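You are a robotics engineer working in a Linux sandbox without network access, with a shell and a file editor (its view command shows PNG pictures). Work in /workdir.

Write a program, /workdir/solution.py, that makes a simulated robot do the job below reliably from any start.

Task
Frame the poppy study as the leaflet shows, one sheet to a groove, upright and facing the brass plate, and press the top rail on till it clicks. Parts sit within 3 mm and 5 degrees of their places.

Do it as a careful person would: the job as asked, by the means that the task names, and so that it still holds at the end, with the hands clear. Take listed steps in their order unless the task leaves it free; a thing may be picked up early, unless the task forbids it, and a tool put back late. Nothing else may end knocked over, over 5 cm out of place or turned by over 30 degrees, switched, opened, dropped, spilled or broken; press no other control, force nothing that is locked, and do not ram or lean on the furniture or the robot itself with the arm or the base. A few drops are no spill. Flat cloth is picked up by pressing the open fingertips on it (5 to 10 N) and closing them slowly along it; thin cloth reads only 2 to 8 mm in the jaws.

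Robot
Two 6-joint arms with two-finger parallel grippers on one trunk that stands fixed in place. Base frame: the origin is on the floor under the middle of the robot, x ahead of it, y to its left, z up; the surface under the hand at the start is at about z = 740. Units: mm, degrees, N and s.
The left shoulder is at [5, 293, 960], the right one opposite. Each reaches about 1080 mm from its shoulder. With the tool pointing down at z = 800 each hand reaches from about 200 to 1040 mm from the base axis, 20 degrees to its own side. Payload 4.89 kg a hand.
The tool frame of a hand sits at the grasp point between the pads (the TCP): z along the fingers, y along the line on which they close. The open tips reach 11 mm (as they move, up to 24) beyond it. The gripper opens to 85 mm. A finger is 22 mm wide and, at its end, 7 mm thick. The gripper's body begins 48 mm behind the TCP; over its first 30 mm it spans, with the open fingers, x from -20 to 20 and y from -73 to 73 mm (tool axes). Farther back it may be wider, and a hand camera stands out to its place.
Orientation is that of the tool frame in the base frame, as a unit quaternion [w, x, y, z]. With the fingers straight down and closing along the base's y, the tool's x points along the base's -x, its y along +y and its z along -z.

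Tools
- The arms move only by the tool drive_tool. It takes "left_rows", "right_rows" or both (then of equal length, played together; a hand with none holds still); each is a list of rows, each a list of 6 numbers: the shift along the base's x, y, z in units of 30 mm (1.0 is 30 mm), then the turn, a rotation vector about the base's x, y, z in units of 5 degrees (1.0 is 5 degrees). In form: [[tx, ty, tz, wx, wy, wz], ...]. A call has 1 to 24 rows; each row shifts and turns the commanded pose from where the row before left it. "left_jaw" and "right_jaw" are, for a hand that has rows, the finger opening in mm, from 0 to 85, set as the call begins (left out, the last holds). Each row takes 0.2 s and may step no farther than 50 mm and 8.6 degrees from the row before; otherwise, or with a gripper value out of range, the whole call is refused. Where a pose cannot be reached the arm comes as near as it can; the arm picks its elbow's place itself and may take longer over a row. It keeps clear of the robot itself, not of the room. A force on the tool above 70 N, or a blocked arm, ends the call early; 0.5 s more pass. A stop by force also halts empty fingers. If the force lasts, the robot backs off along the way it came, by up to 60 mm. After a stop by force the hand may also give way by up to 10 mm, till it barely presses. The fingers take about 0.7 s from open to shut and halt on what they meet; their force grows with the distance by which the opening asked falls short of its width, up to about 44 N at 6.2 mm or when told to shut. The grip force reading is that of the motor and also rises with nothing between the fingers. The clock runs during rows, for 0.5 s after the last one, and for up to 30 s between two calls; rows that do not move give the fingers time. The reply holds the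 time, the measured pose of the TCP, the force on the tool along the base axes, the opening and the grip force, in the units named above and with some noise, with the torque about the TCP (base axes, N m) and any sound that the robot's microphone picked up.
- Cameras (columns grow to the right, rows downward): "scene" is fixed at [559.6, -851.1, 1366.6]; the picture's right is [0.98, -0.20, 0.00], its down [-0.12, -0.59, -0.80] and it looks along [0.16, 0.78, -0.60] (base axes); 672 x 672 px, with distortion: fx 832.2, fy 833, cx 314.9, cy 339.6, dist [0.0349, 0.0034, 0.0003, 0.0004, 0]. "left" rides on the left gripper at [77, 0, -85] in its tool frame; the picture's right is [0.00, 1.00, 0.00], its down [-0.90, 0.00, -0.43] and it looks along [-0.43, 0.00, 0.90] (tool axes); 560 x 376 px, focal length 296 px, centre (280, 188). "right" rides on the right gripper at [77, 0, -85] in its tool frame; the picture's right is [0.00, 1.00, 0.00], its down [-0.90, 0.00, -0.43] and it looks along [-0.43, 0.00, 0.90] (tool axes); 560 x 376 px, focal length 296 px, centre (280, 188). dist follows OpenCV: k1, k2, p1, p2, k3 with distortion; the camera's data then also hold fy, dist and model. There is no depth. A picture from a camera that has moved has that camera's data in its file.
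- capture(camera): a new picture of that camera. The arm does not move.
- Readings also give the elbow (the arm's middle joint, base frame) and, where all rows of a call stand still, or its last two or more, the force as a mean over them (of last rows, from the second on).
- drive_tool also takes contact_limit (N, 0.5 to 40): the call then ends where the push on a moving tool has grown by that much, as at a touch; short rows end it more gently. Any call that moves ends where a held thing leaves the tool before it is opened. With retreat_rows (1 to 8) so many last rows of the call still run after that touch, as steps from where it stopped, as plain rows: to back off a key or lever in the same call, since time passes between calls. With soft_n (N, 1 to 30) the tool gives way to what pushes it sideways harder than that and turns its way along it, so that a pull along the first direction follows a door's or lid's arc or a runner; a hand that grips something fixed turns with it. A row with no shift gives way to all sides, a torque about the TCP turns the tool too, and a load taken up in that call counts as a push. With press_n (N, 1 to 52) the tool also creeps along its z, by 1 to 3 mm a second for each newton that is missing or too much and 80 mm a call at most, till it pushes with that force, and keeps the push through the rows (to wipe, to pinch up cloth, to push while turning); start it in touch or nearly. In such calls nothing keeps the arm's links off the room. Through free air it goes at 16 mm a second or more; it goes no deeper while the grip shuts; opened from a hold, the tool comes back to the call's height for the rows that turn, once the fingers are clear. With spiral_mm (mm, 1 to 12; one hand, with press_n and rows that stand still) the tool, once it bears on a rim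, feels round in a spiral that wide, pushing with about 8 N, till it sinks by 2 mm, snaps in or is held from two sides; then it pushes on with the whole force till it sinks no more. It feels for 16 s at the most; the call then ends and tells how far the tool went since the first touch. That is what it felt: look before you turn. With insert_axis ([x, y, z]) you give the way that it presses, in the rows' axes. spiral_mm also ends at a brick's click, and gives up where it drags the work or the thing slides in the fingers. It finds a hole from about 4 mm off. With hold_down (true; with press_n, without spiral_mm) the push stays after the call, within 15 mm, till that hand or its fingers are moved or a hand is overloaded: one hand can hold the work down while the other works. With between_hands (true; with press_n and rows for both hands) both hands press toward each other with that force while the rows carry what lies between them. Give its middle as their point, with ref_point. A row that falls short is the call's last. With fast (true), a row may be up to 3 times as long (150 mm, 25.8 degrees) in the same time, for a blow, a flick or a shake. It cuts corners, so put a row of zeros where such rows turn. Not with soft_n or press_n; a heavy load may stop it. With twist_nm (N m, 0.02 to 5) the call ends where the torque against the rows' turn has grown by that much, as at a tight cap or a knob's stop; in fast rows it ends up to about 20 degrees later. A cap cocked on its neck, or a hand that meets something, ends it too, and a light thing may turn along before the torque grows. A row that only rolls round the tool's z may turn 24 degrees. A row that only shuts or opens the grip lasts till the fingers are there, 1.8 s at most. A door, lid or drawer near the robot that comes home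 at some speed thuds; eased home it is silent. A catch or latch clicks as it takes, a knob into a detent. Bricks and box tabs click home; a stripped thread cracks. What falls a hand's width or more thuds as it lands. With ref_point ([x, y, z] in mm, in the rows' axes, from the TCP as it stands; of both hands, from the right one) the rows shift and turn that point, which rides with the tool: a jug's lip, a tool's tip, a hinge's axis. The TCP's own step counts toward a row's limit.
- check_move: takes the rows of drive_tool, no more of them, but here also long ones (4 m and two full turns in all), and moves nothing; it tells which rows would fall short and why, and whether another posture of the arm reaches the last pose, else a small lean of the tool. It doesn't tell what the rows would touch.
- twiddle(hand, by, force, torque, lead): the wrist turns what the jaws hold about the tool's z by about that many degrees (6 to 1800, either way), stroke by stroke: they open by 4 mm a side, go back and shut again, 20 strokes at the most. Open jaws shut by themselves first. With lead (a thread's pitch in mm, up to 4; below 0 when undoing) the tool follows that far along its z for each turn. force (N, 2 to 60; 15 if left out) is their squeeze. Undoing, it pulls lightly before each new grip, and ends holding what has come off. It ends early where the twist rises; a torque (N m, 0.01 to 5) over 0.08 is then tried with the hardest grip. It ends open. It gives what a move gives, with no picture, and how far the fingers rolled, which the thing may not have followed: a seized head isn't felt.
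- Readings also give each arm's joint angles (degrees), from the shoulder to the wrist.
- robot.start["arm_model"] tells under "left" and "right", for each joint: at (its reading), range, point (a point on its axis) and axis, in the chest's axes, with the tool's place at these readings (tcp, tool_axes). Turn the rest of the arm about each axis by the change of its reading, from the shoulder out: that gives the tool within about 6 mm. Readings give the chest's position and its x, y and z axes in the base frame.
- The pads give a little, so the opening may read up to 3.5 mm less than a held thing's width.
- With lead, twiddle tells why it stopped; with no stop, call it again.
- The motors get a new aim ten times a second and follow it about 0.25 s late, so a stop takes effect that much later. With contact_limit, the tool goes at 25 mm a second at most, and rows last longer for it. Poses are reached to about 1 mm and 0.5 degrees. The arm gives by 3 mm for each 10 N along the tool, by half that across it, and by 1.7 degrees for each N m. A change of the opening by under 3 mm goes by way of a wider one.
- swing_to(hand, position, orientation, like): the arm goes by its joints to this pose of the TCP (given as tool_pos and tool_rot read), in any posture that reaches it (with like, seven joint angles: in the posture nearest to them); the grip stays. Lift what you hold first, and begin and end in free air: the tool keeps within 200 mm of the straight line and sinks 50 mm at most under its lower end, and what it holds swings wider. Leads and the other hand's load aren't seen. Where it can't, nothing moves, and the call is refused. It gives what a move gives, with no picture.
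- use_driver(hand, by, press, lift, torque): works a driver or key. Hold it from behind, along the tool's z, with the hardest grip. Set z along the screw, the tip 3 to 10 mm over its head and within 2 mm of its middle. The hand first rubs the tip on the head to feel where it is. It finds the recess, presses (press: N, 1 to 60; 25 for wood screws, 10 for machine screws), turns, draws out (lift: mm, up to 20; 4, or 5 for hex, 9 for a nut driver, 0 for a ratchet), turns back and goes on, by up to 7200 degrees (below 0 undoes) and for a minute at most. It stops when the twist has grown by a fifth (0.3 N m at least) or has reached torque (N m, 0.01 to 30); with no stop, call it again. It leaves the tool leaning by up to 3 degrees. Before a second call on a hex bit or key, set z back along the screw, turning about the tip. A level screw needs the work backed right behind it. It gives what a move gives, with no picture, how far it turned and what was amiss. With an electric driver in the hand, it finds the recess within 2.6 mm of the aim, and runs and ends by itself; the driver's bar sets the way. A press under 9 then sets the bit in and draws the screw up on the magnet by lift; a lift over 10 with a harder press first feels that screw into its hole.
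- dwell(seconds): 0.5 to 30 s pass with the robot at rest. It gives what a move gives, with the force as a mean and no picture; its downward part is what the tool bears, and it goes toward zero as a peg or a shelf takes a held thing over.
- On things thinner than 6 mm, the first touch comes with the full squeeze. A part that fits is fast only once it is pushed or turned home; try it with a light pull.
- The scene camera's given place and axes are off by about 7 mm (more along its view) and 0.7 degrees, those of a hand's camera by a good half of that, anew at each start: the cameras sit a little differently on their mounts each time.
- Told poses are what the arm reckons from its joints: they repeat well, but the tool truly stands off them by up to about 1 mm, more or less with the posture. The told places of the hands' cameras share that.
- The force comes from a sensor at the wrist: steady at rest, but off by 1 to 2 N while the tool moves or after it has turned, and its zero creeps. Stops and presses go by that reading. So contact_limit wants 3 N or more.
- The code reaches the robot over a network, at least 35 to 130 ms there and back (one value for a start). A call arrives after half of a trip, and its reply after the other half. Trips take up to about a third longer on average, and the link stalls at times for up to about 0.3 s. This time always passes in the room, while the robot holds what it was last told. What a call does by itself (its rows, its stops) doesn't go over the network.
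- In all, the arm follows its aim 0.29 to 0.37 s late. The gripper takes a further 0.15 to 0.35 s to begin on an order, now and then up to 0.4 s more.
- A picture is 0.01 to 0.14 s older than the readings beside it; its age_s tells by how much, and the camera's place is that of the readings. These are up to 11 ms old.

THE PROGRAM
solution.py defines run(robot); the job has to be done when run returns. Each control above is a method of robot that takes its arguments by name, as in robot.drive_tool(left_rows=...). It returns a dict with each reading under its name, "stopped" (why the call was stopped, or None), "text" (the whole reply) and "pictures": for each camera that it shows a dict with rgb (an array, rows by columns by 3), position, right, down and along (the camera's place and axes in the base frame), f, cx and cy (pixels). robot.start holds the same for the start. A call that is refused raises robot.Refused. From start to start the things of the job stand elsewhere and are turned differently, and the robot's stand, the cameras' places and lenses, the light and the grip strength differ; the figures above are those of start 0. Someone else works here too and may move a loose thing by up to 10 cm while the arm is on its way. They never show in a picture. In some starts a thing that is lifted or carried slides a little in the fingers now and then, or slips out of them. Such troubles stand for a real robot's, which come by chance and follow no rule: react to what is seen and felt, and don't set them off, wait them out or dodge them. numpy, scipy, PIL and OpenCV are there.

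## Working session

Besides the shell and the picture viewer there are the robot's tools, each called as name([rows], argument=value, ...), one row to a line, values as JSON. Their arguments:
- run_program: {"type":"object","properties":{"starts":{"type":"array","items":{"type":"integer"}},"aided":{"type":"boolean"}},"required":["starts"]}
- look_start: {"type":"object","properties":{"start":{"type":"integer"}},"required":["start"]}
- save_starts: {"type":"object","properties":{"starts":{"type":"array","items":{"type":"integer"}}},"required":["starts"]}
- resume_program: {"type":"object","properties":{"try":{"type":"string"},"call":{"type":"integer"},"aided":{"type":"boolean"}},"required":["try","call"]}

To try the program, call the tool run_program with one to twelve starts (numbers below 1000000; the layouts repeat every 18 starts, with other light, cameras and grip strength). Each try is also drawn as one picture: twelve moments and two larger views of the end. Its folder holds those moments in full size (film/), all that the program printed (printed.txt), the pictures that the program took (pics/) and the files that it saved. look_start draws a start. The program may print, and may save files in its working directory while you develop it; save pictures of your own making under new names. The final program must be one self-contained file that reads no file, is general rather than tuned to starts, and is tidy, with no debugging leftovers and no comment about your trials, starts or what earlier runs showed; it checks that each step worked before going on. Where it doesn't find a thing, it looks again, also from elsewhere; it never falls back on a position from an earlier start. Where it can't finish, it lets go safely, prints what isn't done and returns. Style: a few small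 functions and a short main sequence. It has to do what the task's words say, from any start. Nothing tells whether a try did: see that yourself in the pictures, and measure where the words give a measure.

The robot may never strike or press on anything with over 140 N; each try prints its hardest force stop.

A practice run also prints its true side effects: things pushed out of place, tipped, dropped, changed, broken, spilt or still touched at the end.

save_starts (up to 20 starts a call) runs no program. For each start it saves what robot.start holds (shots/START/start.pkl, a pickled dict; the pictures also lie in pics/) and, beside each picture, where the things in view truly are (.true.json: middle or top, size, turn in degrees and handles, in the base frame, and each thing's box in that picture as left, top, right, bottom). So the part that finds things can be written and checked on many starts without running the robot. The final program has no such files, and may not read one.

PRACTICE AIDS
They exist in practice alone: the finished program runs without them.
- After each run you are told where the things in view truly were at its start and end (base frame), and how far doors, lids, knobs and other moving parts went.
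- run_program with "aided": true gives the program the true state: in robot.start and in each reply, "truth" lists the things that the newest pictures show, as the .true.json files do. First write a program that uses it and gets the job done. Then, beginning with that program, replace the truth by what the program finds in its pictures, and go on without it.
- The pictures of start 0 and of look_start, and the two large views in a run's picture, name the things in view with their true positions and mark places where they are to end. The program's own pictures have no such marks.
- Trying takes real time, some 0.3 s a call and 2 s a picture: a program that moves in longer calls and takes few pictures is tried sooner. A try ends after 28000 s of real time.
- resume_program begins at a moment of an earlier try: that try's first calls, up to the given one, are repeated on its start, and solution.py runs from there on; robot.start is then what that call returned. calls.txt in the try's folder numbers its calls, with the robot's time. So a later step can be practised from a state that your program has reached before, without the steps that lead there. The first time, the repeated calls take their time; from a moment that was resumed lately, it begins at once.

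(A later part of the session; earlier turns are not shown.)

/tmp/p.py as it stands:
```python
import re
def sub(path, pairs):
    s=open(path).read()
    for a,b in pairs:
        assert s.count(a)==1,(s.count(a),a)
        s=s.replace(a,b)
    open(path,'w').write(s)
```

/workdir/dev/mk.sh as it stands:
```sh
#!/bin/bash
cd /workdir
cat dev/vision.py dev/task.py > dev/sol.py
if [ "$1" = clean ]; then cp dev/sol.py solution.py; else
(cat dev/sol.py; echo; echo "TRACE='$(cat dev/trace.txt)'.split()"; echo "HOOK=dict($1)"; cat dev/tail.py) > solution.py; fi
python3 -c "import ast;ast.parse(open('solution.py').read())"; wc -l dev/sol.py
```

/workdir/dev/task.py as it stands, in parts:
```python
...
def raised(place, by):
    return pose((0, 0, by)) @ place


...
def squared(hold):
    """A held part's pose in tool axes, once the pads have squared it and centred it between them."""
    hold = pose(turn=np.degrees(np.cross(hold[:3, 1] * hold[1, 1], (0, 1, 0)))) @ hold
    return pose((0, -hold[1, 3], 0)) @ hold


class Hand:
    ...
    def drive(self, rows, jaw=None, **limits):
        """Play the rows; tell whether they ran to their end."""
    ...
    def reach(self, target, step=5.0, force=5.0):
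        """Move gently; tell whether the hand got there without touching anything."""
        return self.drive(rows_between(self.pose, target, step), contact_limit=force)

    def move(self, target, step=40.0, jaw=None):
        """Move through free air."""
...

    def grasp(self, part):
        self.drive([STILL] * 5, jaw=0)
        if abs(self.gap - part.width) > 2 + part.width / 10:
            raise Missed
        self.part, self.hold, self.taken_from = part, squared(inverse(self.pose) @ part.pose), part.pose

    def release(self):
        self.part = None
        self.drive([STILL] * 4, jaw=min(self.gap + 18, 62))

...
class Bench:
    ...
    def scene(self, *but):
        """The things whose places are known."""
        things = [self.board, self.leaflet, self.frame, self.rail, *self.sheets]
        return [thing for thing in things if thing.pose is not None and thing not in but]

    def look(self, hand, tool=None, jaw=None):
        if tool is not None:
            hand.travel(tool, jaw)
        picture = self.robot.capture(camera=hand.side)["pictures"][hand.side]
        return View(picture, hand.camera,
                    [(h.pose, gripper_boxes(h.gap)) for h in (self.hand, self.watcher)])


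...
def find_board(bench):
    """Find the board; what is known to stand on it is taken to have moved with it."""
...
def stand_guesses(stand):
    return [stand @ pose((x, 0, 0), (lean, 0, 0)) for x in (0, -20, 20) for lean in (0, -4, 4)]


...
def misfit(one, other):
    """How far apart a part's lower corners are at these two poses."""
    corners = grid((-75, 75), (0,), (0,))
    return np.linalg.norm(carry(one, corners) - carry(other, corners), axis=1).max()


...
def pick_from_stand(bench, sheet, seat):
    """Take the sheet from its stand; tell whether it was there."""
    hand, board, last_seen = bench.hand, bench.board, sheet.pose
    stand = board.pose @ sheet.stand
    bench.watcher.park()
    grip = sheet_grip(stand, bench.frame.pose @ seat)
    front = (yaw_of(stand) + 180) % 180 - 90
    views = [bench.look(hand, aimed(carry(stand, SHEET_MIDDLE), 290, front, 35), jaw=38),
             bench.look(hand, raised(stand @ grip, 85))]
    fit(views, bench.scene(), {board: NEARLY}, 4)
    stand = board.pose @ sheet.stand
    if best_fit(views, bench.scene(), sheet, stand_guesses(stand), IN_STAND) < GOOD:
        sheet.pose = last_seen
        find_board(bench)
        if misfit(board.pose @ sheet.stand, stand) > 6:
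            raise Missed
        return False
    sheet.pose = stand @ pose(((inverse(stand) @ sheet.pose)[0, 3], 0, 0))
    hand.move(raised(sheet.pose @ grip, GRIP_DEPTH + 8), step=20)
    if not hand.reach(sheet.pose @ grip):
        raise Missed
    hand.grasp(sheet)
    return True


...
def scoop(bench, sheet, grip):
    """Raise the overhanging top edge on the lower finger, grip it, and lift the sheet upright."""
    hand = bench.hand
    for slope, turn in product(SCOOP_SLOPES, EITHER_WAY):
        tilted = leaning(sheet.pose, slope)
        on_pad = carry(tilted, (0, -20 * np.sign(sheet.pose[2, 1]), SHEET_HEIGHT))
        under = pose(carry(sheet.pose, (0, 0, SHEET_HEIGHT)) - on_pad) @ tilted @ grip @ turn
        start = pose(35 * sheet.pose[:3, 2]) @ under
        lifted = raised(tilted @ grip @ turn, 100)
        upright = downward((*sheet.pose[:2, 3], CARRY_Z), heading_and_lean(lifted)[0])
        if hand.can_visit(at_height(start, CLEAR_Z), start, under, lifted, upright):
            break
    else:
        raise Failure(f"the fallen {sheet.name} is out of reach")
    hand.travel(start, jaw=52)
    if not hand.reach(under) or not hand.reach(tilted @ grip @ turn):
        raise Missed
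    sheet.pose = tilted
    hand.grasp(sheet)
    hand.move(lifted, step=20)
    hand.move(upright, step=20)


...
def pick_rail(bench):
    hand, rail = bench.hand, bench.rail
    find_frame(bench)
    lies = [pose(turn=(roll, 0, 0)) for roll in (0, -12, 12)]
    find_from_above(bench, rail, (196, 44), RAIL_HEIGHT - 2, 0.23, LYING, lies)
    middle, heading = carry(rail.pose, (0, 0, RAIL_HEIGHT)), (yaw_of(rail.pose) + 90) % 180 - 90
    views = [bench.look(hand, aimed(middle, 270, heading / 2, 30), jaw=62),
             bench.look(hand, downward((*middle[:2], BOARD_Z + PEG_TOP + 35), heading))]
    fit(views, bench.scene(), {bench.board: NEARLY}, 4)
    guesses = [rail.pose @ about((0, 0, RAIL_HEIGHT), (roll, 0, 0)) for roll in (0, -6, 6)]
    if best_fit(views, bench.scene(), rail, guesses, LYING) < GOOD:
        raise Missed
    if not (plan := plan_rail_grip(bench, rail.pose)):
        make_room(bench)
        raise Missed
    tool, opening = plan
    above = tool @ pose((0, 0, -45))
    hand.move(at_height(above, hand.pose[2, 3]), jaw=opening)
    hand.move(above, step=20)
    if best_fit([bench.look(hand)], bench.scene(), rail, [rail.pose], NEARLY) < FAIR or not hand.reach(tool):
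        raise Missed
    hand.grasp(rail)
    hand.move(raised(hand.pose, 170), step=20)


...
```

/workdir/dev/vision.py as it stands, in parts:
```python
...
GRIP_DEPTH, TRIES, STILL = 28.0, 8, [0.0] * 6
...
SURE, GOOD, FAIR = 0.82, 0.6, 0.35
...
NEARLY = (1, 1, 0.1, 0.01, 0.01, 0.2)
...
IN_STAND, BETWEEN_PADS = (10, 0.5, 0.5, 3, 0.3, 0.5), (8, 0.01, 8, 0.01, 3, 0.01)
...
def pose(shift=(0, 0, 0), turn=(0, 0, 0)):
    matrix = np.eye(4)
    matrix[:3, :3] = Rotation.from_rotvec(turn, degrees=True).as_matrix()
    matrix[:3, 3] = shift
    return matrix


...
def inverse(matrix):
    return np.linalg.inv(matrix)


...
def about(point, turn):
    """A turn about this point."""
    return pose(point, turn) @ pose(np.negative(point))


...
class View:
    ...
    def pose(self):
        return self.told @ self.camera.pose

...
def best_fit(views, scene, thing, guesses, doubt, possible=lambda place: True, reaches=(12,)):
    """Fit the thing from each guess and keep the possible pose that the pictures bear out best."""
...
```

```bash
cd /workdir && cp dev/task.py dev/task_v4.py && cp dev/vision.py dev/vision_v4.py && cat > /tmp/e.py <<'E'
exec(open('/tmp/p.py').read())
sub('dev/task.py',[
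('''    def grasp(self, part):
        self.drive([STILL] * 5, jaw=0)
        if abs(self.gap - part.width) > 2 + part.width / 10:
            raise Missed
        self.part, self.hold, self.taken_from = part, squared(inverse(self.pose) @ part.pose), part.pose
''','''    def grasp(self, part):
        """Shut the fingers; tell whether the part is between them."""
        self.drive([STILL] * 5, jaw=0)
        if abs(self.gap - part.width) > 2 + part.width / 10:
            return False
        self.part, self.taken_from = part, part.pose
        self.hold = squared(inverse(self.pose) @ part.pose)
        return True
'''),
('''    return [stand @ pose((x, 0, 0), (lean, 0, 0)) for x in (0, -20, 20) for lean in (0, -4, 4)]
''','''    return [stand @ pose((x, 0, 0)) @ about((0, 0, 9), (lean, 0, 0))
            for x in (0, -20, 20) for lean in (0, -3.5, 3.5, -7, 7)]
'''),
('''    if best_fit(views, bench.scene(), sheet, stand_guesses(stand), IN_STAND) < GOOD:
        sheet.pose = last_seen
        find_board(bench)
        if misfit(board.pose @ sheet.stand, stand) > 6:
            raise Missed
        return False
    sheet.pose = stand @ pose(((inverse(stand) @ sheet.pose)[0, 3], 0, 0))
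    hand.move(raised(sheet.pose @ grip, GRIP_DEPTH + 8), step=20)
    if not hand.reach(sheet.pose @ grip):
        raise Missed
    hand.grasp(sheet)
    return True
''','''    score = best_fit(views, bench.scene(), sheet, stand_guesses(stand), IN_STAND)
    if score > GOOD:
        sheet.pose = stand @ pose(((inverse(stand) @ sheet.pose)[0, 3], 0, 0))
        hand.move(raised(sheet.pose @ grip, GRIP_DEPTH + 8), step=20)
        if not hand.reach(sheet.pose @ grip):
            raise Missed
        if hand.grasp(sheet):
            return True
        hand.release()
    sheet.pose = last_seen
    find_board(bench)
    if score > SURE or misfit(board.pose @ sheet.stand, stand) > 6:
        raise Missed
    return False
'''),
('''    if not hand.reach(under) or not hand.reach(tilted @ grip @ turn):
        raise Missed
    sheet.pose = tilted
    hand.grasp(sheet)
''','''    sheet.pose = tilted
    if not (hand.reach(under) and hand.reach(tilted @ grip @ turn) and hand.grasp(sheet)):
        raise Missed
'''),
('''    if best_fit([bench.look(hand)], bench.scene(), rail, [rail.pose], NEARLY) < FAIR or not hand.reach(tool):
        raise Missed
    hand.grasp(rail)
''','''    still_there = best_fit([bench.look(hand)], bench.scene(), rail, [rail.pose], NEARLY) > FAIR
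    if not (still_there and hand.reach(tool) and hand.grasp(rail)):
        raise Missed
'''),
])
E
python3 /tmp/e.py && dev/mk.sh
```

```text
1124 dev/sol.py
```

run_program(starts=[72,73,74,75,76,77,78,79,80], aided=true)

```text
start 72: the program ran to its end; ended at 295 s after 178 calls; force stops 0; side effects: none; picture: runs/044_start72/film.png
truly, at the start (base frame, mm): box frame middle [722.0, -228.0, 822.0], turned -89.0 degrees; glass pane middle [634.0, -24.0, 803.0], turned -89.0 degrees; window mount middle [753.0, -433.0, 803.0], turned -89.0 degrees; poppy study middle [640.0, -434.0, 803.0], turned -89.0 degrees; backing board middle [744.0, -23.0, 803.0], turned -89.0 degrees; top rail middle [602.0, -230.0, 757.0], turned -89.0 degrees; framing board middle [682.0, -229.0, 753.0], turned -89.0 degrees
truly, at the end (base frame, mm): box frame middle [721.0, -228.0, 822.0], turned -89.0 degrees; glass pane middle [707.0, -229.0, 830.0], turned -89.0 degrees; window mount middle [717.0, -228.0, 830.0], turned -89.0 degrees; poppy study middle [726.0, -229.0, 830.0], turned -89.0 degrees; top rail middle [721.0, -228.0, 896.0], turned -89.0 degrees; framing board middle [682.0, -229.0, 753.0], turned -89.0 degrees; frame leaflet middle [987.0, -190.0, 873.0], turned -85.0 degrees; yellow painting shirt middle [671.0, 385.0, 764.0], its own corners (two of the hem, then the upper outer ends) [[647.0, 412.0, 741.0], [634.0, 364.0, 742.0], [696.0, 294.0, 741.0], [576.0, 463.0, 743.0]], the middle of its top edge [674.0, 426.0, 741.0], 25% lying open
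The study is framed and the top rail has clicked on.

start 73: the program ran to its end; ended at 311 s after 186 calls; force stops 0; side effects: bf rail on the floor; picture: runs/044_start73/film.png
truly, at the start (base frame, mm): box frame middle [724.0, -197.0, 822.0], turned -85.0 degrees; glass pane middle [620.0, -1.0, 803.0], turned -85.0 degrees; window mount middle [772.0, -398.0, 803.0], turned -85.0 degrees; poppy study middle [659.0, -409.0, 803.0], turned -85.0 degrees; backing board middle [730.0, 10.0, 803.0], turned -85.0 degrees; top rail middle [541.0, -205.0, 755.0], turned 92.0 degrees; framing board middle [684.0, -200.0, 753.0], turned -85.0 degrees
truly, at the end (base frame, mm): box frame middle [724.0, -197.0, 822.0], turned -85.0 degrees; glass pane middle [710.0, -198.0, 830.0], turned -85.0 degrees; window mount middle [720.0, -197.0, 830.0], turned -85.0 degrees; poppy study middle [728.0, -197.0, 830.0], turned -85.0 degrees; backing board middle [737.0, -196.0, 830.0], turned -85.0 degrees; top rail middle [256.0, -178.0, 22.0], turned -163.0 degrees; framing board middle [684.0, -200.0, 753.0], turned -85.0 degrees; yellow painting shirt middle [672.0, 435.0, 764.0], its own corners (two of the hem, then the upper outer ends) [[647.0, 462.0, 741.0], [634.0, 414.0, 742.0], [696.0, 344.0, 741.0], [577.0, 513.0, 743.0]], the middle of its top edge [674.0, 476.0, 741.0], 25% lying open
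Stopped: there is no room for the fingers beside the top rail. Not fitted: top rail.

start 74: the program ran to its end; ended at 316 s after 181 calls; force stops 0; side effects: none; picture: runs/044_start74/film.png
truly, at the start (base frame, mm): box frame middle [767.0, -309.0, 822.0], turned -91.0 degrees; glass pane middle [686.0, -103.0, 803.0], turned -91.0 degrees; window mount middle [793.0, -514.0, 803.0], turned -91.0 degrees; poppy study middle [679.0, -513.0, 803.0], turned -91.0 degrees; backing board middle [796.0, -104.0, 803.0], turned -91.0 degrees; top rail middle [624.0, -83.0, 757.0], turned 79.0 degrees; yellow painting shirt middle [721.0, 335.0, 764.0], its own corners (two of the hem, then the upper outer ends) [[697.0, 362.0, 741.0], [684.0, 315.0, 742.0], [746.0, 244.0, 741.0], [626.0, 413.0, 743.0]], the middle of its top edge [724.0, 376.0, 741.0], 25% lying open
truly, at the end (base frame, mm): box frame middle [767.0, -309.0, 822.0], turned -91.0 degrees; glass pane middle [754.0, -308.0, 830.0], turned -91.0 degrees; window mount middle [763.0, -308.0, 830.0], turned -91.0 degrees; poppy study middle [772.0, -308.0, 830.0], turned -91.0 degrees; top rail middle [767.0, -309.0, 896.0], turned -91.0 degrees; framing board middle [727.0, -308.0, 753.0], turned -91.0 degrees; frame leaflet middle [1036.0, -385.0, 873.0], turned -85.0 degrees
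The study is framed and the top rail has clicked on.

start 75: the program ran to its end; ended at 306 s after 177 calls; force stops 0; side effects: none; picture: runs/044_start75/film.png
truly, at the start (base frame, mm): box frame middle [722.0, -250.0, 822.0], turned -90.0 degrees; glass pane middle [637.0, -45.0, 803.0], turned -90.0 degrees; window mount middle [751.0, -455.0, 803.0], turned -90.0 degrees; poppy study middle [637.0, -455.0, 803.0], turned -90.0 degrees; backing board middle [747.0, -45.0, 803.0], turned -90.0 degrees; top rail middle [585.0, -265.0, 757.0], turned -61.0 degrees; framing board middle [682.0, -250.0, 753.0], turned -90.0 degrees
truly, at the end (base frame, mm): box frame middle [722.0, -250.0, 822.0], turned -90.0 degrees; glass pane middle [710.0, -249.0, 830.0], turned -90.0 degrees; window mount middle [719.0, -250.0, 830.0], turned -90.0 degrees; poppy study middle [727.0, -250.0, 830.0], turned -90.0 degrees; top rail middle [722.0, -250.0, 896.0], turned 90.0 degrees; framing board middle [682.0, -250.0, 753.0], turned -90.0 degrees; frame leaflet middle [972.0, -361.0, 873.0], turned -91.0 degrees; yellow painting shirt middle [671.0, 385.0, 764.0], its own corners (two of the hem, then the upper outer ends) [[647.0, 412.0, 741.0], [634.0, 364.0, 742.0], [696.0, 294.0, 741.0], [576.0, 463.0, 743.0]], the middle of its top edge [674.0, 426.0, 741.0], 25% lying open
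The study is framed and the top rail has clicked on.

start 76: the program ran to its end; ended at 292 s after 174 calls; force stops 0; side effects: none; picture: runs/044_start76/film.png
truly, at the start (base frame, mm): box frame middle [727.0, -276.0, 822.0], turned -88.0 degrees; glass pane middle [635.0, -74.0, 803.0], turned -88.0 degrees; window mount middle [762.0, -480.0, 803.0], turned -88.0 degrees; poppy study middle [649.0, -484.0, 803.0], turned -88.0 degrees; backing board middle [745.0, -70.0, 803.0], turned -88.0 degrees; top rail middle [607.0, -280.0, 757.0], turned -88.0 degrees; framing board middle [687.0, -277.0, 753.0], turned -88.0 degrees
truly, at the end (base frame, mm): box frame middle [726.0, -276.0, 822.0], turned -88.0 degrees; glass pane middle [713.0, -276.0, 830.0], turned -88.0 degrees; window mount middle [721.0, -276.0, 830.0], turned -88.0 degrees; poppy study middle [731.0, -276.0, 830.0], turned -88.0 degrees; top rail middle [726.0, -276.0, 896.0], turned -88.0 degrees; framing board middle [687.0, -277.0, 753.0], turned -88.0 degrees; frame leaflet middle [974.0, -304.0, 873.0], turned -93.0 degrees; yellow painting shirt middle [671.0, 335.0, 764.0], its own corners (two of the hem, then the upper outer ends) [[647.0, 362.0, 741.0], [634.0, 314.0, 742.0], [696.0, 244.0, 741.0], [576.0, 413.0, 743.0]], the middle of its top edge [674.0, 376.0, 741.0], 25% lying open
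The study is framed and the top rail has clicked on.

start 77: the program ran to its end; ended at 167 s after 111 calls; force stops 0; side effects: none; picture: runs/044_start77/film.png
truly, at the start (base frame, mm): box frame middle [704.0, -254.0, 822.0], turned 165.0 degrees; glass pane middle [647.0, -3.0, 803.0], turned -91.0 degrees; window mount middle [750.0, -416.0, 803.0], turned -91.0 degrees; poppy study middle [637.0, -413.0, 803.0], turned -91.0 degrees; backing board middle [757.0, -6.0, 803.0], turned -91.0 degrees; top rail middle [607.0, -45.0, 757.0], turned 88.0 degrees; framing board middle [687.0, -209.0, 753.0], turned -91.0 degrees; yellow painting shirt middle [672.0, 435.0, 764.0], its own corners (two of the hem, then the upper outer ends) [[647.0, 462.0, 741.0], [634.0, 414.0, 742.0], [696.0, 344.0, 741.0], [577.0, 513.0, 743.0]], the middle of its top edge [674.0, 476.0, 741.0], 25% lying open
truly, at the end (base frame, mm): box frame middle [704.0, -253.0, 822.0], turned 165.0 degrees; glass pane middle [646.0, -3.0, 803.0], turned -91.0 degrees; window mount middle [751.0, -416.0, 803.0], turned -91.0 degrees; poppy study middle [637.0, -413.0, 803.0], turned -91.0 degrees; backing board middle [520.0, 187.0, 742.0], turned -93.0 degrees; top rail middle [607.0, -45.0, 757.0], turned 88.0 degrees; framing board middle [687.0, -209.0, 753.0], turned -91.0 degrees; yellow painting shirt middle [672.0, 435.0, 764.0], its own corners (two of the hem, then the upper outer ends) [[647.0, 462.0, 741.0], [634.0, 414.0, 742.0], [696.0, 344.0, 741.0], [577.0, 513.0, 743.0]], the middle of its top edge [674.0, 476.0, 741.0], 25% lying open; frame leaflet middle [983.0, -293.0, 873.0], turned -87.0 degrees
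Stopped: the fallen backing board is out of reach. Not fitted: backing board, poppy study, window mount, glass pane, top rail.

start 78: the program ran to its end; ended at 293 s after 167 calls; force stops 0; side effects: none; picture: runs/044_start78/film.png
truly, at the start (base frame, mm): box frame middle [721.0, -234.0, 822.0], turned -88.0 degrees; glass pane middle [629.0, -32.0, 803.0], turned -88.0 degrees; window mount middle [756.0, -438.0, 803.0], turned -88.0 degrees; poppy study middle [642.0, -442.0, 803.0], turned -88.0 degrees; backing board middle [739.0, -29.0, 803.0], turned -88.0 degrees; top rail middle [552.0, -164.0, 757.0], turned -102.0 degrees; framing board middle [681.0, -236.0, 753.0], turned -88.0 degrees; yellow painting shirt middle [671.0, 385.0, 764.0], its own corners (two of the hem, then the upper outer ends) [[647.0, 412.0, 741.0], [634.0, 364.0, 742.0], [696.0, 294.0, 741.0], [576.0, 463.0, 743.0]], the middle of its top edge [674.0, 426.0, 741.0], 25% lying open
truly, at the end (base frame, mm): box frame middle [721.0, -234.0, 822.0], turned -88.0 degrees; glass pane middle [708.0, -235.0, 830.0], turned -88.0 degrees; window mount middle [717.0, -235.0, 830.0], turned -88.0 degrees; poppy study middle [726.0, -234.0, 830.0], turned -88.0 degrees; top rail middle [721.0, -234.0, 896.0], turned -88.0 degrees; framing board middle [681.0, -236.0, 753.0], turned -88.0 degrees; frame leaflet middle [961.0, -299.0, 873.0], turned -86.0 degrees; yellow painting shirt middle [671.0, 385.0, 764.0], its own corners (two of the hem, then the upper outer ends) [[647.0, 412.0, 741.0], [634.0, 364.0, 742.0], [696.0, 294.0, 741.0], [576.0, 463.0, 743.0]], the middle of its top edge [674.0, 426.0, 741.0], 25% lying open
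The study is framed and the top rail has clicked on.

start 79: the program ran to its end; ended at 143 s after 78 calls; force stops 0; side effects: none; picture: runs/044_start79/film.png
truly, at the start (base frame, mm): box frame middle [772.0, -250.0, 822.0], turned -90.0 degrees; glass pane middle [687.0, -45.0, 803.0], turned -90.0 degrees; window mount middle [801.0, -455.0, 803.0], turned -90.0 degrees; poppy study middle [687.0, -455.0, 803.0], turned -90.0 degrees; backing board middle [797.0, -45.0, 803.0], turned -90.0 degrees; top rail middle [612.0, -182.0, 757.0], turned -70.0 degrees; framing board middle [732.0, -250.0, 753.0], turned -90.0 degrees
truly, at the end (base frame, mm): box frame middle [772.0, -250.0, 822.0], turned -90.0 degrees; glass pane middle [687.0, -45.0, 803.0], turned -90.0 degrees; window mount middle [801.0, -455.0, 803.0], turned -90.0 degrees; poppy study middle [741.0, -359.0, 818.0], turned -88.0 degrees; backing board middle [785.0, -250.0, 830.0], turned -90.0 degrees; top rail middle [612.0, -182.0, 757.0], turned -70.0 degrees; framing board middle [732.0, -250.0, 753.0], turned -90.0 degrees; yellow painting shirt middle [721.0, 385.0, 764.0], its own corners (two of the hem, then the upper outer ends) [[697.0, 412.0, 741.0], [684.0, 365.0, 742.0], [746.0, 294.0, 741.0], [626.0, 463.0, 743.0]], the middle of its top edge [724.0, 426.0, 741.0], 25% lying open
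Stopped: the poppy study is not to be seen. Not fitted: poppy study, window mount, glass pane, top rail.

start 80: the program ran to its end; ended at 313 s after 179 calls; force stops 0; side effects: none; picture: runs/044_start80/film.png
truly, at the start (base frame, mm): box frame middle [724.0, -307.0, 822.0], turned -90.0 degrees; glass pane middle [638.0, -103.0, 803.0], turned -90.0 degrees; window mount middle [755.0, -512.0, 803.0], turned -90.0 degrees; poppy study middle [641.0, -513.0, 803.0], turned -90.0 degrees; backing board middle [748.0, -102.0, 803.0], turned -90.0 degrees; top rail middle [563.0, -326.0, 757.0], turned -78.0 degrees; framing board middle [684.0, -308.0, 753.0], turned -90.0 degrees
truly, at the end (base frame, mm): box frame middle [724.0, -307.0, 822.0], turned -90.0 degrees; glass pane middle [711.0, -308.0, 830.0], turned -90.0 degrees; window mount middle [719.0, -308.0, 830.0], turned -89.0 degrees; poppy study middle [729.0, -306.0, 830.0], turned -89.0 degrees; top rail middle [724.0, -307.0, 896.0], turned -89.0 degrees; framing board middle [684.0, -308.0, 753.0], turned -90.0 degrees; frame leaflet middle [1004.0, -244.0, 873.0], turned -108.0 degrees
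The study is framed and the top rail has clicked on.
```

```bash
cd /workdir && python3 dev/fin.py 044; grep -n -A200 "== fit_rail" runs/044_start73/log.txt | cut -c1-190 | head -120
```

```text
044_start72 ba  0.2  14.0 z830 y0 t0 | po  1.1   5.0 z830 y0 t0 | wi -0.1  -4.0 z830 y0 t0 | gl  0.8 -14.0 z830 y0 t0 | to  0.0   0.0 z896 y0 t0 bump1 spiral1
044_start73 ba  0.1  13.0 z830 y0 t0 | po  0.3   4.0 z830 y0 t0 | wi -0.3  -4.0 z830 y0 t0 | gl -0.2 -14.0 z830 y0 t0 | to -59.7 -464.6 z22 y-78 t90 missed1 room1 reboard3
044_start74 ba -0.2  13.0 z830 y0 t0 | po -1.1   5.0 z830 y0 t0 | wi -0.9  -4.0 z830 y0 t0 | gl -0.8 -13.0 z830 y0 t0 | to -0.0   0.0 z896 y0 t0
044_start75 ba  0.0  14.0 z830 y0 t0 | po  0.0   5.0 z830 y0 t0 | wi -0.0  -3.0 z830 y0 t0 | gl -1.0 -12.0 z830 y0 t0 | to  0.0   0.0 z896 y180 t0 spiral1
044_start76 ba -0.5  13.0 z830 y0 t0 | po  0.2   5.0 z830 y0 t0 | wi -0.2  -5.0 z830 y0 t0 | gl -0.5 -13.0 z830 y0 t0 | to  0.0   0.0 z896 y0 t0 spiral1
044_start77 ba 291.6 -377.4 z742 y102 t90 | po 23.3 171.9 z803 y104 t0 | wi -87.6 145.3 z803 y104 t4 | gl 120.7 -226.5 z803 y104 t0 | to 147.5 -175.8 z757 y-77 t0 fallen1 reboard3
044_start78 ba  0.5  13.0 z830 y0 t0 | po  0.2   5.0 z830 y0 t0 | wi  0.9  -4.0 z830 y0 t0 | gl  0.5 -13.0 z830 y0 t0 | to  0.0   0.0 z896 y0 t0
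044_start79 ba  0.0  13.0 z830 y0 t0 | po 109.0 -31.0 z818 y2 t15 | wi 205.0  29.0 z803 y0 t4 | gl -205.0 -85.0 z803 y0 t0 | to -68.0 -160.0 z757 y20 t0 missed2 fallen1 reboard3
044_start80 ba  0.0  14.0 z830 y0 t0 | po -1.0   5.0 z830 y1 t0 | wi  1.0  -5.0 z830 y1 t0 | gl  1.0 -13.0 z830 y0 t0 | to  0.0   0.0 z896 y1 t0
379:== fit_rail
380- == pick_rail
381-  == find_frame
382-   #142 242.6 l [450.6, 300.0, 1100.2] -0.1 F [0.2, -0.3, 0.8] gap 85.1 0.1   
383-   #143 244.0 r [709.7, -196.1, 990.0] -84.6 F [-0.3, 0.4, -0.4] gap 0.0 26.0   
384-   #144 247.1 r [635.8, -196.1, 1119.8] 0.5 F [-1.4, 0.4, -0.6] gap 0.0 25.3   
385-   view 38 right
386-   #146 248.9 r [760.3, -197.1, 1119.0] -0.2 F [-1.4, 0.0, -1.1] gap 0.0 25.5   
387-   view 39 right
388-   best_fit [38, 39] 26 0.96 box frame mid[ 723.35 -195.72  818.01] yaw -84.54 tilt[-0.  0.]
389-  #148 253.0 r [600.7, -259.7, 1120.6] -0.2 F [-1.3, 0.1, -0.8] gap 0.0 25.7   
390-  view 40 right
391-  #150 254.8 r [731.3, -260.2, 1118.3] 0.2 F [-1.3, -0.5, -1.1] gap 0.0 25.6   
392-  view 41 right
393-  best_fit [40, 41] 36 0.99 top rail mid[ 539.76 -204.6   756.08] yaw -87.96 tilt[11.79  0.29]
394-  #152 259.0 r [509.8, -177.8, 991.6] -44.1 F [-0.2, 0.0, -0.7] gap 61.4 0.1 {'right_jaw': 62}  
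395-  #153 260.3 r [509.7, -177.2, 936.6] -44.0 F [-0.5, 0.7, -0.8] gap 61.4 0.2 {'right_jaw': 62}  
396-  view 42 right
397-  #155 261.7 r [509.8, -177.2, 989.8] -44.1 F [-0.5, 0.4, -0.7] gap 61.4 0.0   
398-  #156 263.8 r [538.5, -204.5, 990.6] -87.6 F [-0.5, 0.3, -0.2] gap 61.4 0.0   
399-  #157 265.1 r [537.2, -204.9, 930.4] -88.1 F [0.3, 0.1, 0.1] gap 61.4 0.0   
400-  view 43 right
401-  fit [42, 43] framing board mid[ 683.99 -199.53  756.62] yaw -84.62 tilt[-0.01 -0.  ] [0.75 0.13]
402-  best_fit [42, 43] 3 0.98 top rail mid[ 540.48 -204.1   756.03] yaw -88.13 tilt[13.89  1.06]
403-  #159 266.6 r [526.8, -205.9, 930.4] -88.2 F [0.3, 0.9, 0.1] gap 61.4 0.1 {'right_jaw': 62}  
404-  #160 268.7 r [525.9, -205.5, 813.5] -88.3 F [-0.4, 0.3, 0.3] gap 61.4 0.1   
405-  view 44 right
406-  best_fit [44] 1 1.00 top rail mid[ 540.44 -204.11  755.98] yaw -88.11 tilt[13.89  1.06]
407-  #162 271.3 r [536.6, -205.1, 770.5] -88.1 F [0.4, 0.4, -0.3] gap 61.4 0.0 {'contact_limit': 5.0}  
408-  #163 273.5 r [536.7, -205.3, 770.9] -88.2 F [0.3, -0.1, -0.3] gap 44.0 31.8 {'right_jaw': 0}  
409-  #164 276.0 r [537.6, -205.2, 918.1] -88.2 F [0.1, 0.0, -0.5] gap 0.0 19.2  STOP  the held thing left the tool; the commanded  ['heard: thud']
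410-        * top rail ([248.0, -140.0, 34.0], -167.0, 15, [0.0, 68.0])
411-  !! pick_rail Missed()
412- #165 277.9 r [536.6, -204.8, 918.6] -88.2 F [-0.1, 0.1, -0.6] gap 18.1 0.1 {'right_jaw': 18.0}  
413-       * top rail ([256.0, -178.0, 22.0], -163.0, 90, [0.0, 44.0])
414- == pick_rail
415-  == find_frame
416-   #166 279.2 r [536.6, -204.6, 989.9] -88.3 F [0.3, 0.1, -0.4] gap 18.1 0.0   
417-   #167 282.4 r [636.2, -196.5, 1119.8] 0.2 F [-1.0, -0.9, -1.0] gap 18.1 0.0   
418-   view 45 right
419-   #169 284.2 r [760.5, -195.0, 1118.9] 0.1 F [-1.2, 0.0, -1.6] gap 18.1 0.1   
420-   view 46 right
421-   best_fit [45, 46] 26 0.94 box frame mid[ 723.3  -195.67  817.95] yaw -84.56 tilt[-0.  0.]
422-  #171 288.6 r [540.9, -204.2, 1119.8] -0.4 F [-0.9, -0.4, -1.1] gap 18.1 0.1   
423-  view 47 right
424-  #173 290.4 r [665.9, -204.9, 1119.9] 0.1 F [-1.2, -0.8, -1.3] gap 18.1 0.1   
425-  view 48 right
426-  best_fit [47, 48] 39 0.59 top rail mid[ 473.17 -219.04  759.6 ] yaw -89.94 tilt[ 6.79 -0.09]
427-  #175 294.4 r [585.1, -393.8, 1119.9] 0.1 F [-0.9, -0.6, -0.7] gap 18.1 0.1   
428-  view 49 right
429-  best_fit [48, 49] 39 0.55 top rail mid[ 516.68 -124.08  757.66] yaw -90.19 tilt[-9.65 -1.67]
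430-  #177 298.9 r [586.2, -79.7, 1119.6] 0.1 F [-1.1, -0.5, -1.2] gap 18.1 0.1   
431-  view 50 right
432-  best_fit [49, 50] 39 0.66 top rail mid[517.62 -96.25 752.96] yaw -89.11 tilt[-5.61 -1.12]
433-  #179 303.1 r [490.7, -69.5, 990.6] -45.0 F [-0.3, 0.0, -0.5] gap 62.2 0.0 {'right_jaw': 62}  
434-  #180 304.4 r [491.4, -69.2, 934.1] -44.5 F [-0.7, 0.2, -0.6] gap 62.2 0.0 {'right_jaw': 62}  
435-  view 51 right
436-  #182 305.8 r [491.2, -69.4, 990.2] -44.5 F [-0.3, -0.1, -0.9] gap 62.2 0.1   
437-  #183 307.9 r [518.7, -95.5, 989.8] -88.9 F [-0.1, 0.1, -0.4] gap 62.2 0.1   
438-  #184 309.2 r [518.8, -95.2, 930.8] -89.4 F [0.0, -0.4, -0.6] gap 62.2 0.1   
439-  view 52 right
440-  fit [51, 52] framing board mid[ 684.1  -199.31  756.61] yaw -84.58 tilt[-0.01 -0.  ] [0.88 0.6 ]
441-  best_fit [51, 52] 3 0.65 top rail mid[517.97 -99.29 730.21] yaw -89.96 tilt[-2.84  0.04]
442-  == make_room
443-   !! make_room Failure('there is no room for the fingers beside the top rail')
444-  !! pick_rail Failure('there is no room for the fingers beside the top rail')
445- !! fit_rail Failure('there is no room for the fingers beside the top rail')
446-#186 311.0 r [518.6, -95.5, 1034.8] -89.4 F [0.2, -0.1, -0.9] gap 62.2 0.0   
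447-cpu 28.510006309
```

```bash
cd /workdir && grep -n -A200 "== frame_sheet backing" runs/044_start77/log.txt | cut -c1-190 | head -150
```

```text
53:== frame_sheet backing board
54- == pick_from_stand backing board
55-  #18 30.3 r [693.0, -4.5, 985.4] -1.6 F [0.1, -0.4, 0.0] gap 38.4 0.1 {'right_jaw': 38}  
56-  view 8 right
57-  #20 33.6 r [757.8, -5.8, 990.1] 88.7 F [-1.8, 0.1, 1.8] gap 38.4 0.0   
58-  #21 34.8 r [758.5, -6.6, 936.9] 88.7 F [-1.4, -0.1, 2.4] gap 38.4 0.0   
59-  view 9 right
60-  fit [8, 9] framing board mid[ 687.94 -209.75  755.55] yaw -91.34 tilt[-0.  0.] [0.46 0.91]
61-  best_fit [8, 9] 15 1.00 backing board mid[757.88  -6.15 802.48] yaw -91.34 tilt[0.32 0.04]
62-  #23 36.8 r [757.2, -5.8, 889.5] 88.7 F [-1.5, 0.3, 2.2] gap 38.4 0.2   
63-  #24 39.0 r [758.2, -5.6, 852.5] 88.7 F [0.3, 0.5, 0.5] gap 38.4 0.0 {'contact_limit': 5.0}  
64-  #25 41.2 r [758.1, -5.6, 852.6] 88.7 F [-0.4, 0.1, 0.5] gap 3.9 25.7 {'right_jaw': 0}  
65-        * backing board ([758.0, -6.0, 803.0], -91.0, 0, [748.0, 858.0])
66- -> pick_from_stand True
67- #26 43.6 r [757.8, -5.9, 991.8] 88.7 F [-0.1, 0.0, 0.5] gap 0.0 22.4  STOP  the held thing left the tool; the commanded  
68-       * glass pane ([646.0, -3.0, 803.0], -91.0, 0, [748.0, 858.0])
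69-       * backing board ([703.0, -4.0, 768.0], -91.0, 90, [766.0, 770.0])
70- #27 45.4 r [757.9, -5.8, 991.1] 88.7 F [0.3, 0.1, 0.4] gap 17.9 0.1 {'right_jaw': 18.0}  
71- == pick_from_stand backing board
72-  #28 48.7 r [693.1, -4.5, 984.9] -1.4 F [1.7, -0.4, -2.6] gap 38.0 0.2 {'right_jaw': 38}  
73-  view 10 right
74-  #30 52.0 r [757.5, -6.7, 989.6] 88.5 F [0.2, 0.3, 0.1] gap 38.0 0.0   
75-  #31 53.2 r [757.8, -6.8, 938.0] 88.4 F [-0.1, 0.5, 0.2] gap 38.0 0.1   
76-  view 11 right
77-  fit [10, 11] framing board mid[ 687.99 -210.13  755.56] yaw -91.39 tilt[-0.  0.] [0.51 0.59]
78-  best_fit [10, 11] 15 0.35 backing board mid[749.18  -6.08 800.72] yaw -91.22 tilt[9.89 0.41]
79-  == find_board
80-   #33 54.9 r [757.7, -6.8, 990.1] 88.4 F [0.1, 0.5, -0.3] gap 38.0 0.1   
81-   #34 58.2 r [623.4, -209.3, 1119.8] 0.5 F [1.0, 0.7, -2.3] gap 38.0 0.1   
82-   view 12 right
83-   #36 59.9 r [754.0, -210.1, 1119.4] -0.0 F [1.4, 0.2, -2.8] gap 38.0 0.1   
84-   view 13 right
85-   best_fit [12, 13] 26 0.75 framing board mid[ 687.81 -209.71  755.63] yaw -91.37 tilt[-0. -0.]
86-  misfit 0.52 [-0.43 -0.26  0.06  0.   -0.    0.02]
87- -> pick_from_stand False
88- == pick_fallen backing board
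89-  == find_fallen backing board
90-   #38 64.3 r [634.9, -79.8, 1120.4] 0.0 F [1.8, 0.2, -2.4] gap 38.0 0.0   
91-   view 14 right
92-   #40 66.2 r [761.2, -80.7, 1119.7] 0.0 F [1.2, 0.1, -2.1] gap 38.0 0.0   
93-   view 15 right
94-   best_fit [14, 15] 78 0.87 backing board mid[703.83  -4.49 766.85] x[-0.03 -1.    0.  ] top[-1.    0.03 -0.05]
95-  == find_table_edge backing board
96-   #42 71.3 r [567.9, -79.9, 1042.1] -0.1 F [1.6, 0.3, -2.9] gap 38.0 0.1   
97-   view 16 right
98-   #44 72.4 r [588.5, -80.1, 1042.3] -0.0 F [0.9, 0.1, -2.5] gap 38.0 0.1   
99-   view 17 right
100-   #46 73.5 r [622.5, -79.9, 1041.9] -0.1 F [1.1, 0.1, -2.6] gap 38.0 0.0   
101-   view 18 right
102-   best_fit [16, 17, 18] 30 0.98 table's edge mid[498.2 -80.  740. ] yaw -90.03 tilt[-0.  0.]
103-  == slide backing board
104-   check every row is in reach
105-   #49 79.8 r [703.4, -71.0, 989.6] 178.7 F [0.0, 0.8, 1.0] gap 29.9 0.0 {'right_jaw': 30.0}  
106-   #50 81.7 r [701.6, -70.4, 815.0] 178.6 F [-0.3, 0.3, 1.3] gap 29.9 0.0 {'right_jaw': 30.0}  
107-   #51 83.7 r [701.9, -71.4, 791.9] 178.6 F [0.2, -0.1, 0.3] gap 29.9 0.3 {'contact_limit': 3} STOP  the force on the tool changed by as much as  
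108-   #52 85.5 r [701.9, -71.5, 792.8] 178.6 F [-0.7, -1.0, 4.4] gap 17.9 0.1 {'press_n': 4, 'right_jaw': 18}  
109-         * backing board ([703.0, -5.0, 771.0], -91.0, 90, [764.0, 778.0])
110-   #53 91.0 r [704.6, 23.6, 794.9] 178.6 F [0.4, -3.6, 7.1] gap 18.4 1.4 {'press_n': 6}  
111-         * box frame ([704.0, -253.0, 822.0], 165.0, 0, [748.0, 896.0])
112-         * backing board ([706.0, 84.0, 768.0], -92.0, 90, [766.0, 770.0])
113-   #54 96.2 r [706.7, 117.5, 775.6] 178.6 F [-0.1, -2.6, 5.6] gap 18.4 1.6 {'press_n': 6}  
114-         * backing board ([703.0, 139.0, 747.0], -88.0, 90, [740.0, 754.0])
115-   #55 98.5 r [706.7, 117.5, 775.8] 178.6 F [-0.1, -0.2, 0.2] gap 23.9 0.0 {'right_jaw': 24}  
116-         * backing board ([703.0, 138.0, 747.0], -88.0, 90, [740.0, 754.0])
117-  -> slide True
118-  == find_fallen backing board
119-   #56 100.5 r [706.4, 118.4, 987.6] 178.6 F [-0.4, -0.1, -0.5] gap 23.9 0.2   
120-   #57 105.9 r [635.4, -79.7, 1119.1] -0.6 F [1.3, 0.3, -4.4] gap 23.9 0.2   
121-   view 19 right
122-   #59 107.6 r [760.8, -81.1, 1118.5] 0.0 F [1.3, 0.0, -3.6] gap 23.9 0.1   
123-   view 20 right
124-   best_fit [19, 20] 78 0.98 backing board mid[703.77 137.39 746.19] x[ 0.04 -1.    0.06] top[-1.   -0.04 -0.02]
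125-  == slide backing board
126-   check right hand would fall short: row 3, 4, 5, 6 (row 3: joint 6 at its end (1 is at the shoulder); short by 32.0 mm and 27.0 degrees; another posture of t
127-   check right hand would fall short: row 2, 3, 4, 5, 6 (row 2: joint 3 at its end (1 is at the shoulder); short by 3.0 mm and 3.0 degrees; no clear posture re
128-   check right hand would fall short: row 3, 4, 5, 6 (row 3: joint 3 at its end (1 is at the shoulder); short by 60.0 mm and 52.0 degrees; no clear posture rea
129-   check right hand would fall short: row 3, 4, 5, 6 (row 3: joint 6 at its end (1 is at the shoulder); short by 31.0 mm and 27.0 degrees; another posture of t
130-   check right hand would fall short: row 1, 2, 4 (row 1: joint 3 at its end (1 is at the shoulder); short by 91.0 mm and 6.0 degrees; no clear posture reaches
131-   check right hand would fall short: row 2, 3, 4, 5, 6 (row 2: joint 3 at its end (1 is at the shoulder); short by 13.0 mm and 12.0 degrees; no clear posture 
132-   check every row is in reach
133-   #68 113.4 r [702.7, 137.1, 990.2] 2.2 F [1.7, 0.0, -3.9] gap 29.9 0.1 {'right_jaw': 30.0}  
134-   #69 115.2 r [703.9, 135.0, 794.1] 2.2 F [1.5, -0.3, -3.9] gap 29.9 0.1 {'right_jaw': 30.0}  
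135-   #70 117.0 r [704.1, 136.0, 774.7] 2.2 F [0.4, -0.3, 1.0] gap 29.9 0.1 {'contact_limit': 3} STOP  the force on the tool changed by as much as  
136-   #71 118.8 r [704.1, 136.1, 774.5] 2.2 F [-0.3, -0.6, 4.3] gap 17.9 0.4 {'press_n': 4, 'right_jaw': 18}  
137-         * backing board ([703.0, 139.0, 747.0], -88.0, 90, [740.0, 754.0])
138-   #72 122.0 r [706.2, 184.8, 768.9] 2.2 F [0.8, -2.1, 4.6] gap 18.4 0.7 {'press_n': 6}  
139-         * window mount ([751.0, -416.0, 803.0], -91.0, 4, [748.0, 858.0])
140-         * backing board ([705.0, 171.0, 742.0], -88.0, 90, [740.0, 744.0])
141-   #73 124.1 r [706.2, 184.7, 768.9] 2.2 F [0.0, -0.3, -0.2] gap 23.9 0.0 {'right_jaw': 24}  
142-  -> slide True
143-  == find_fallen backing board
144-   #74 126.1 r [705.3, 185.3, 987.9] 2.2 F [0.1, 0.0, 0.4] gap 23.9 0.0   
145-   #75 128.6 r [635.6, -80.0, 1119.8] 0.2 F [0.4, 0.5, 0.2] gap 23.9 0.0   
146-   view 21 right
147-   #77 130.3 r [761.1, -79.8, 1119.5] 0.1 F [0.5, 0.3, 0.2] gap 23.9 0.1   
148-   view 22 right
149-   best_fit [21, 22] 78 0.92 backing board mid[706.09 170.59 740.94] x[ 0.04 -1.   -0.  ] top[-1.   -0.04 -0.01]
150-  == slide backing board
151-   check right hand would fall short: row 2, 3 (row 2: joint 3 at its end (1 is at the shoulder); short by 127.0 mm and 40.0 degrees; another posture of the ar
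152-   check right hand would fall short: row 1, 2 (row 1: joint 3 at its end (1 is at the shoulder); short by 58.0 mm and 19.0 degrees; another posture of the arm
153-   check right hand would fall short: row 1, 2, 3, 4 (row 1: joint 3 at its end (1 is at the shoulder); short by 115.0 mm and 37.0 degrees; another posture of 
154-   check right hand would fall short: row 2, 3, 4, 5 (row 2: joint 3 at its end (1 is at the shoulder); short by 123.0 mm and 39.0 degrees; no clear posture re
155-   check right hand would fall short: row 2, 3 (row 2: joint 3 at its end (1 is at the shoulder); short by 97.0 mm and 32.0 degrees; another posture of the arm
156-   check right hand would fall short: row 1, 2, 3, 4 (row 1: joint 3 at its end (1 is at the shoulder); short by 103.0 mm and 35.0 degrees; another posture of 
157-   check right hand would fall short: row 2, 3, 4 (row 2: joint 3 at its end (1 is at the shoulder); short by 109.0 mm and 37.0 degrees; another posture of the
158-   check right hand would fall short: row 2, 3 (row 2: joint 3 at its end (1 is at the shoulder); short by 151.0 mm and 44.0 degrees; another posture of the ar
159-   check right hand would fall short: row 1, 2, 3 (row 1: joint 3 at its end (1 is at the shoulder); short by 17.0 mm and 5.0 degrees; another posture of the a
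160-   check right hand would fall short: row 1, 2 (row 1: joint 3 at its end (1 is at the shoulder); short by 86.0 mm and 26.0 degrees; another posture of the arm
161-   check right hand would fall short: row 1, 2, 3, 4, 5 (row 1: joint 3 at its end (1 is at the shoulder); short by 120.0 mm and 36.0 degrees; no clear posture
162-   check right hand would fall short: row 2, 3, 4, 5 (row 2: joint 3 at its end (1 is at the shoulder); short by 142.0 mm and 42.0 degrees; no clear posture re
163-   check right hand would fall short: row 2 (row 2: joint 3 at its end (1 is at the shoulder); short by 24.0 mm and 7.0 degrees; another posture of the arm rea
164-   check every row is in reach
165-   #93 137.4 r [707.6, 162.7, 990.4] -87.7 F [1.5, 0.4, -2.2] gap 29.9 0.0 {'right_jaw': 30.0}  
166-   #94 139.4 r [708.9, 162.0, 787.5] -87.7 F [0.6, 0.3, -2.7] gap 29.9 0.1 {'right_jaw': 30.0}  
167-   #95 141.2 r [708.6, 162.8, 770.9] -87.7 F [0.1, 0.1, 0.4] gap 29.9 0.4 {'contact_limit': 3} STOP  the force on the tool changed by as much as  
168-   #96 143.2 r [709.0, 163.4, 771.0] -87.7 F [-0.7, -0.9, 4.0] gap 17.9 0.0 {'press_n': 4, 'right_jaw': 18}  
169-         * backing board ([704.0, 172.0, 742.0], -88.0, 90, [740.0, 744.0])
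170-   #97 148.6 r [614.1, 170.2, 770.7] -87.7 F [2.4, 0.1, 4.5] gap 18.4 0.8 {'press_n': 6}  
171-         * backing board ([611.0, 179.0, 742.0], -89.0, 90, [740.0, 744.0])
172-   #98 153.8 r [521.1, 177.6, 771.1] -87.8 F [1.0, -1.6, 5.0] gap 17.9 0.5 {'press_n': 6}  
173-         * backing board ([519.0, 187.0, 742.0], -93.0, 90, [740.0, 744.0])
174-   #99 155.7 r [520.8, 177.5, 771.2] -87.7 F [0.9, -0.2, 0.0] gap 23.9 0.0 {'right_jaw': 24}  
175-         * backing board ([520.0, 187.0, 742.0], -93.0, 90, [740.0, 744.0])
176-  -> slide True
177-  == find_fallen backing board
178-   #100 157.7 r [520.1, 177.1, 987.8] -87.9 F [-0.1, -0.6, -0.3] gap 23.9 0.0   
179-   #101 160.9 r [540.9, -79.1, 1119.7] -0.0 F [-1.1, -0.2, 1.9] gap 23.9 0.0   
180-   view 23 right
181-   #103 162.6 r [665.8, -80.4, 1119.6] -0.1 F [-0.7, -0.1, 2.4] gap 23.9 0.0   
182-   view 24 right
183-   best_fit [23, 24] 78 0.99 backing board mid[520.88 187.18 740.  ] x[-0.06 -1.   -0.01] top[-1.    0.06 -0.  ]
184-  == scoop backing board
185-   check right hand would fall short: row 3, 6, 7 (row 3: the arm would meet the robot's body; short by 31.0 mm and 0.0 degrees; another posture of the arm rea
186-   check right hand would fall short: row 3, 6, 7 (row 3: the arm would meet the robot's body; short by 30.0 mm and 0.0 degrees; another posture of the arm rea
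187-   check right hand would fall short: row 6 (row 6: the arm would meet the other arm; short by 93.0 mm and 32.0 degrees; another posture of the arm reaches the
188-   check right hand would fall short: row 6 (row 6: the arm would meet the other arm; short by 93.0 mm and 32.0 degrees; another posture of the arm reaches the
189-   check right hand would fall short: row 6 (row 6: the arm would meet the other arm; short by 96.0 mm and 32.0 degrees; another posture of the arm reaches the
190-   check right hand would fall short: row 6 (row 6: the arm would meet the other arm; short by 96.0 mm and 32.0 degrees; another posture of the arm reaches the
191-   !! scoop Failure('the fallen backing board is out of reach')
192-  !! pick_fallen Failure('the fallen backing board is out of reach')
193- !! frame_sheet Failure('the fallen backing board is out of reach')
194-#111 167.3 r [665.8, -79.8, 1034.5] -0.1 F [-1.2, -0.2, 2.7] gap 23.9 0.0   
195-cpu 22.982785901
```

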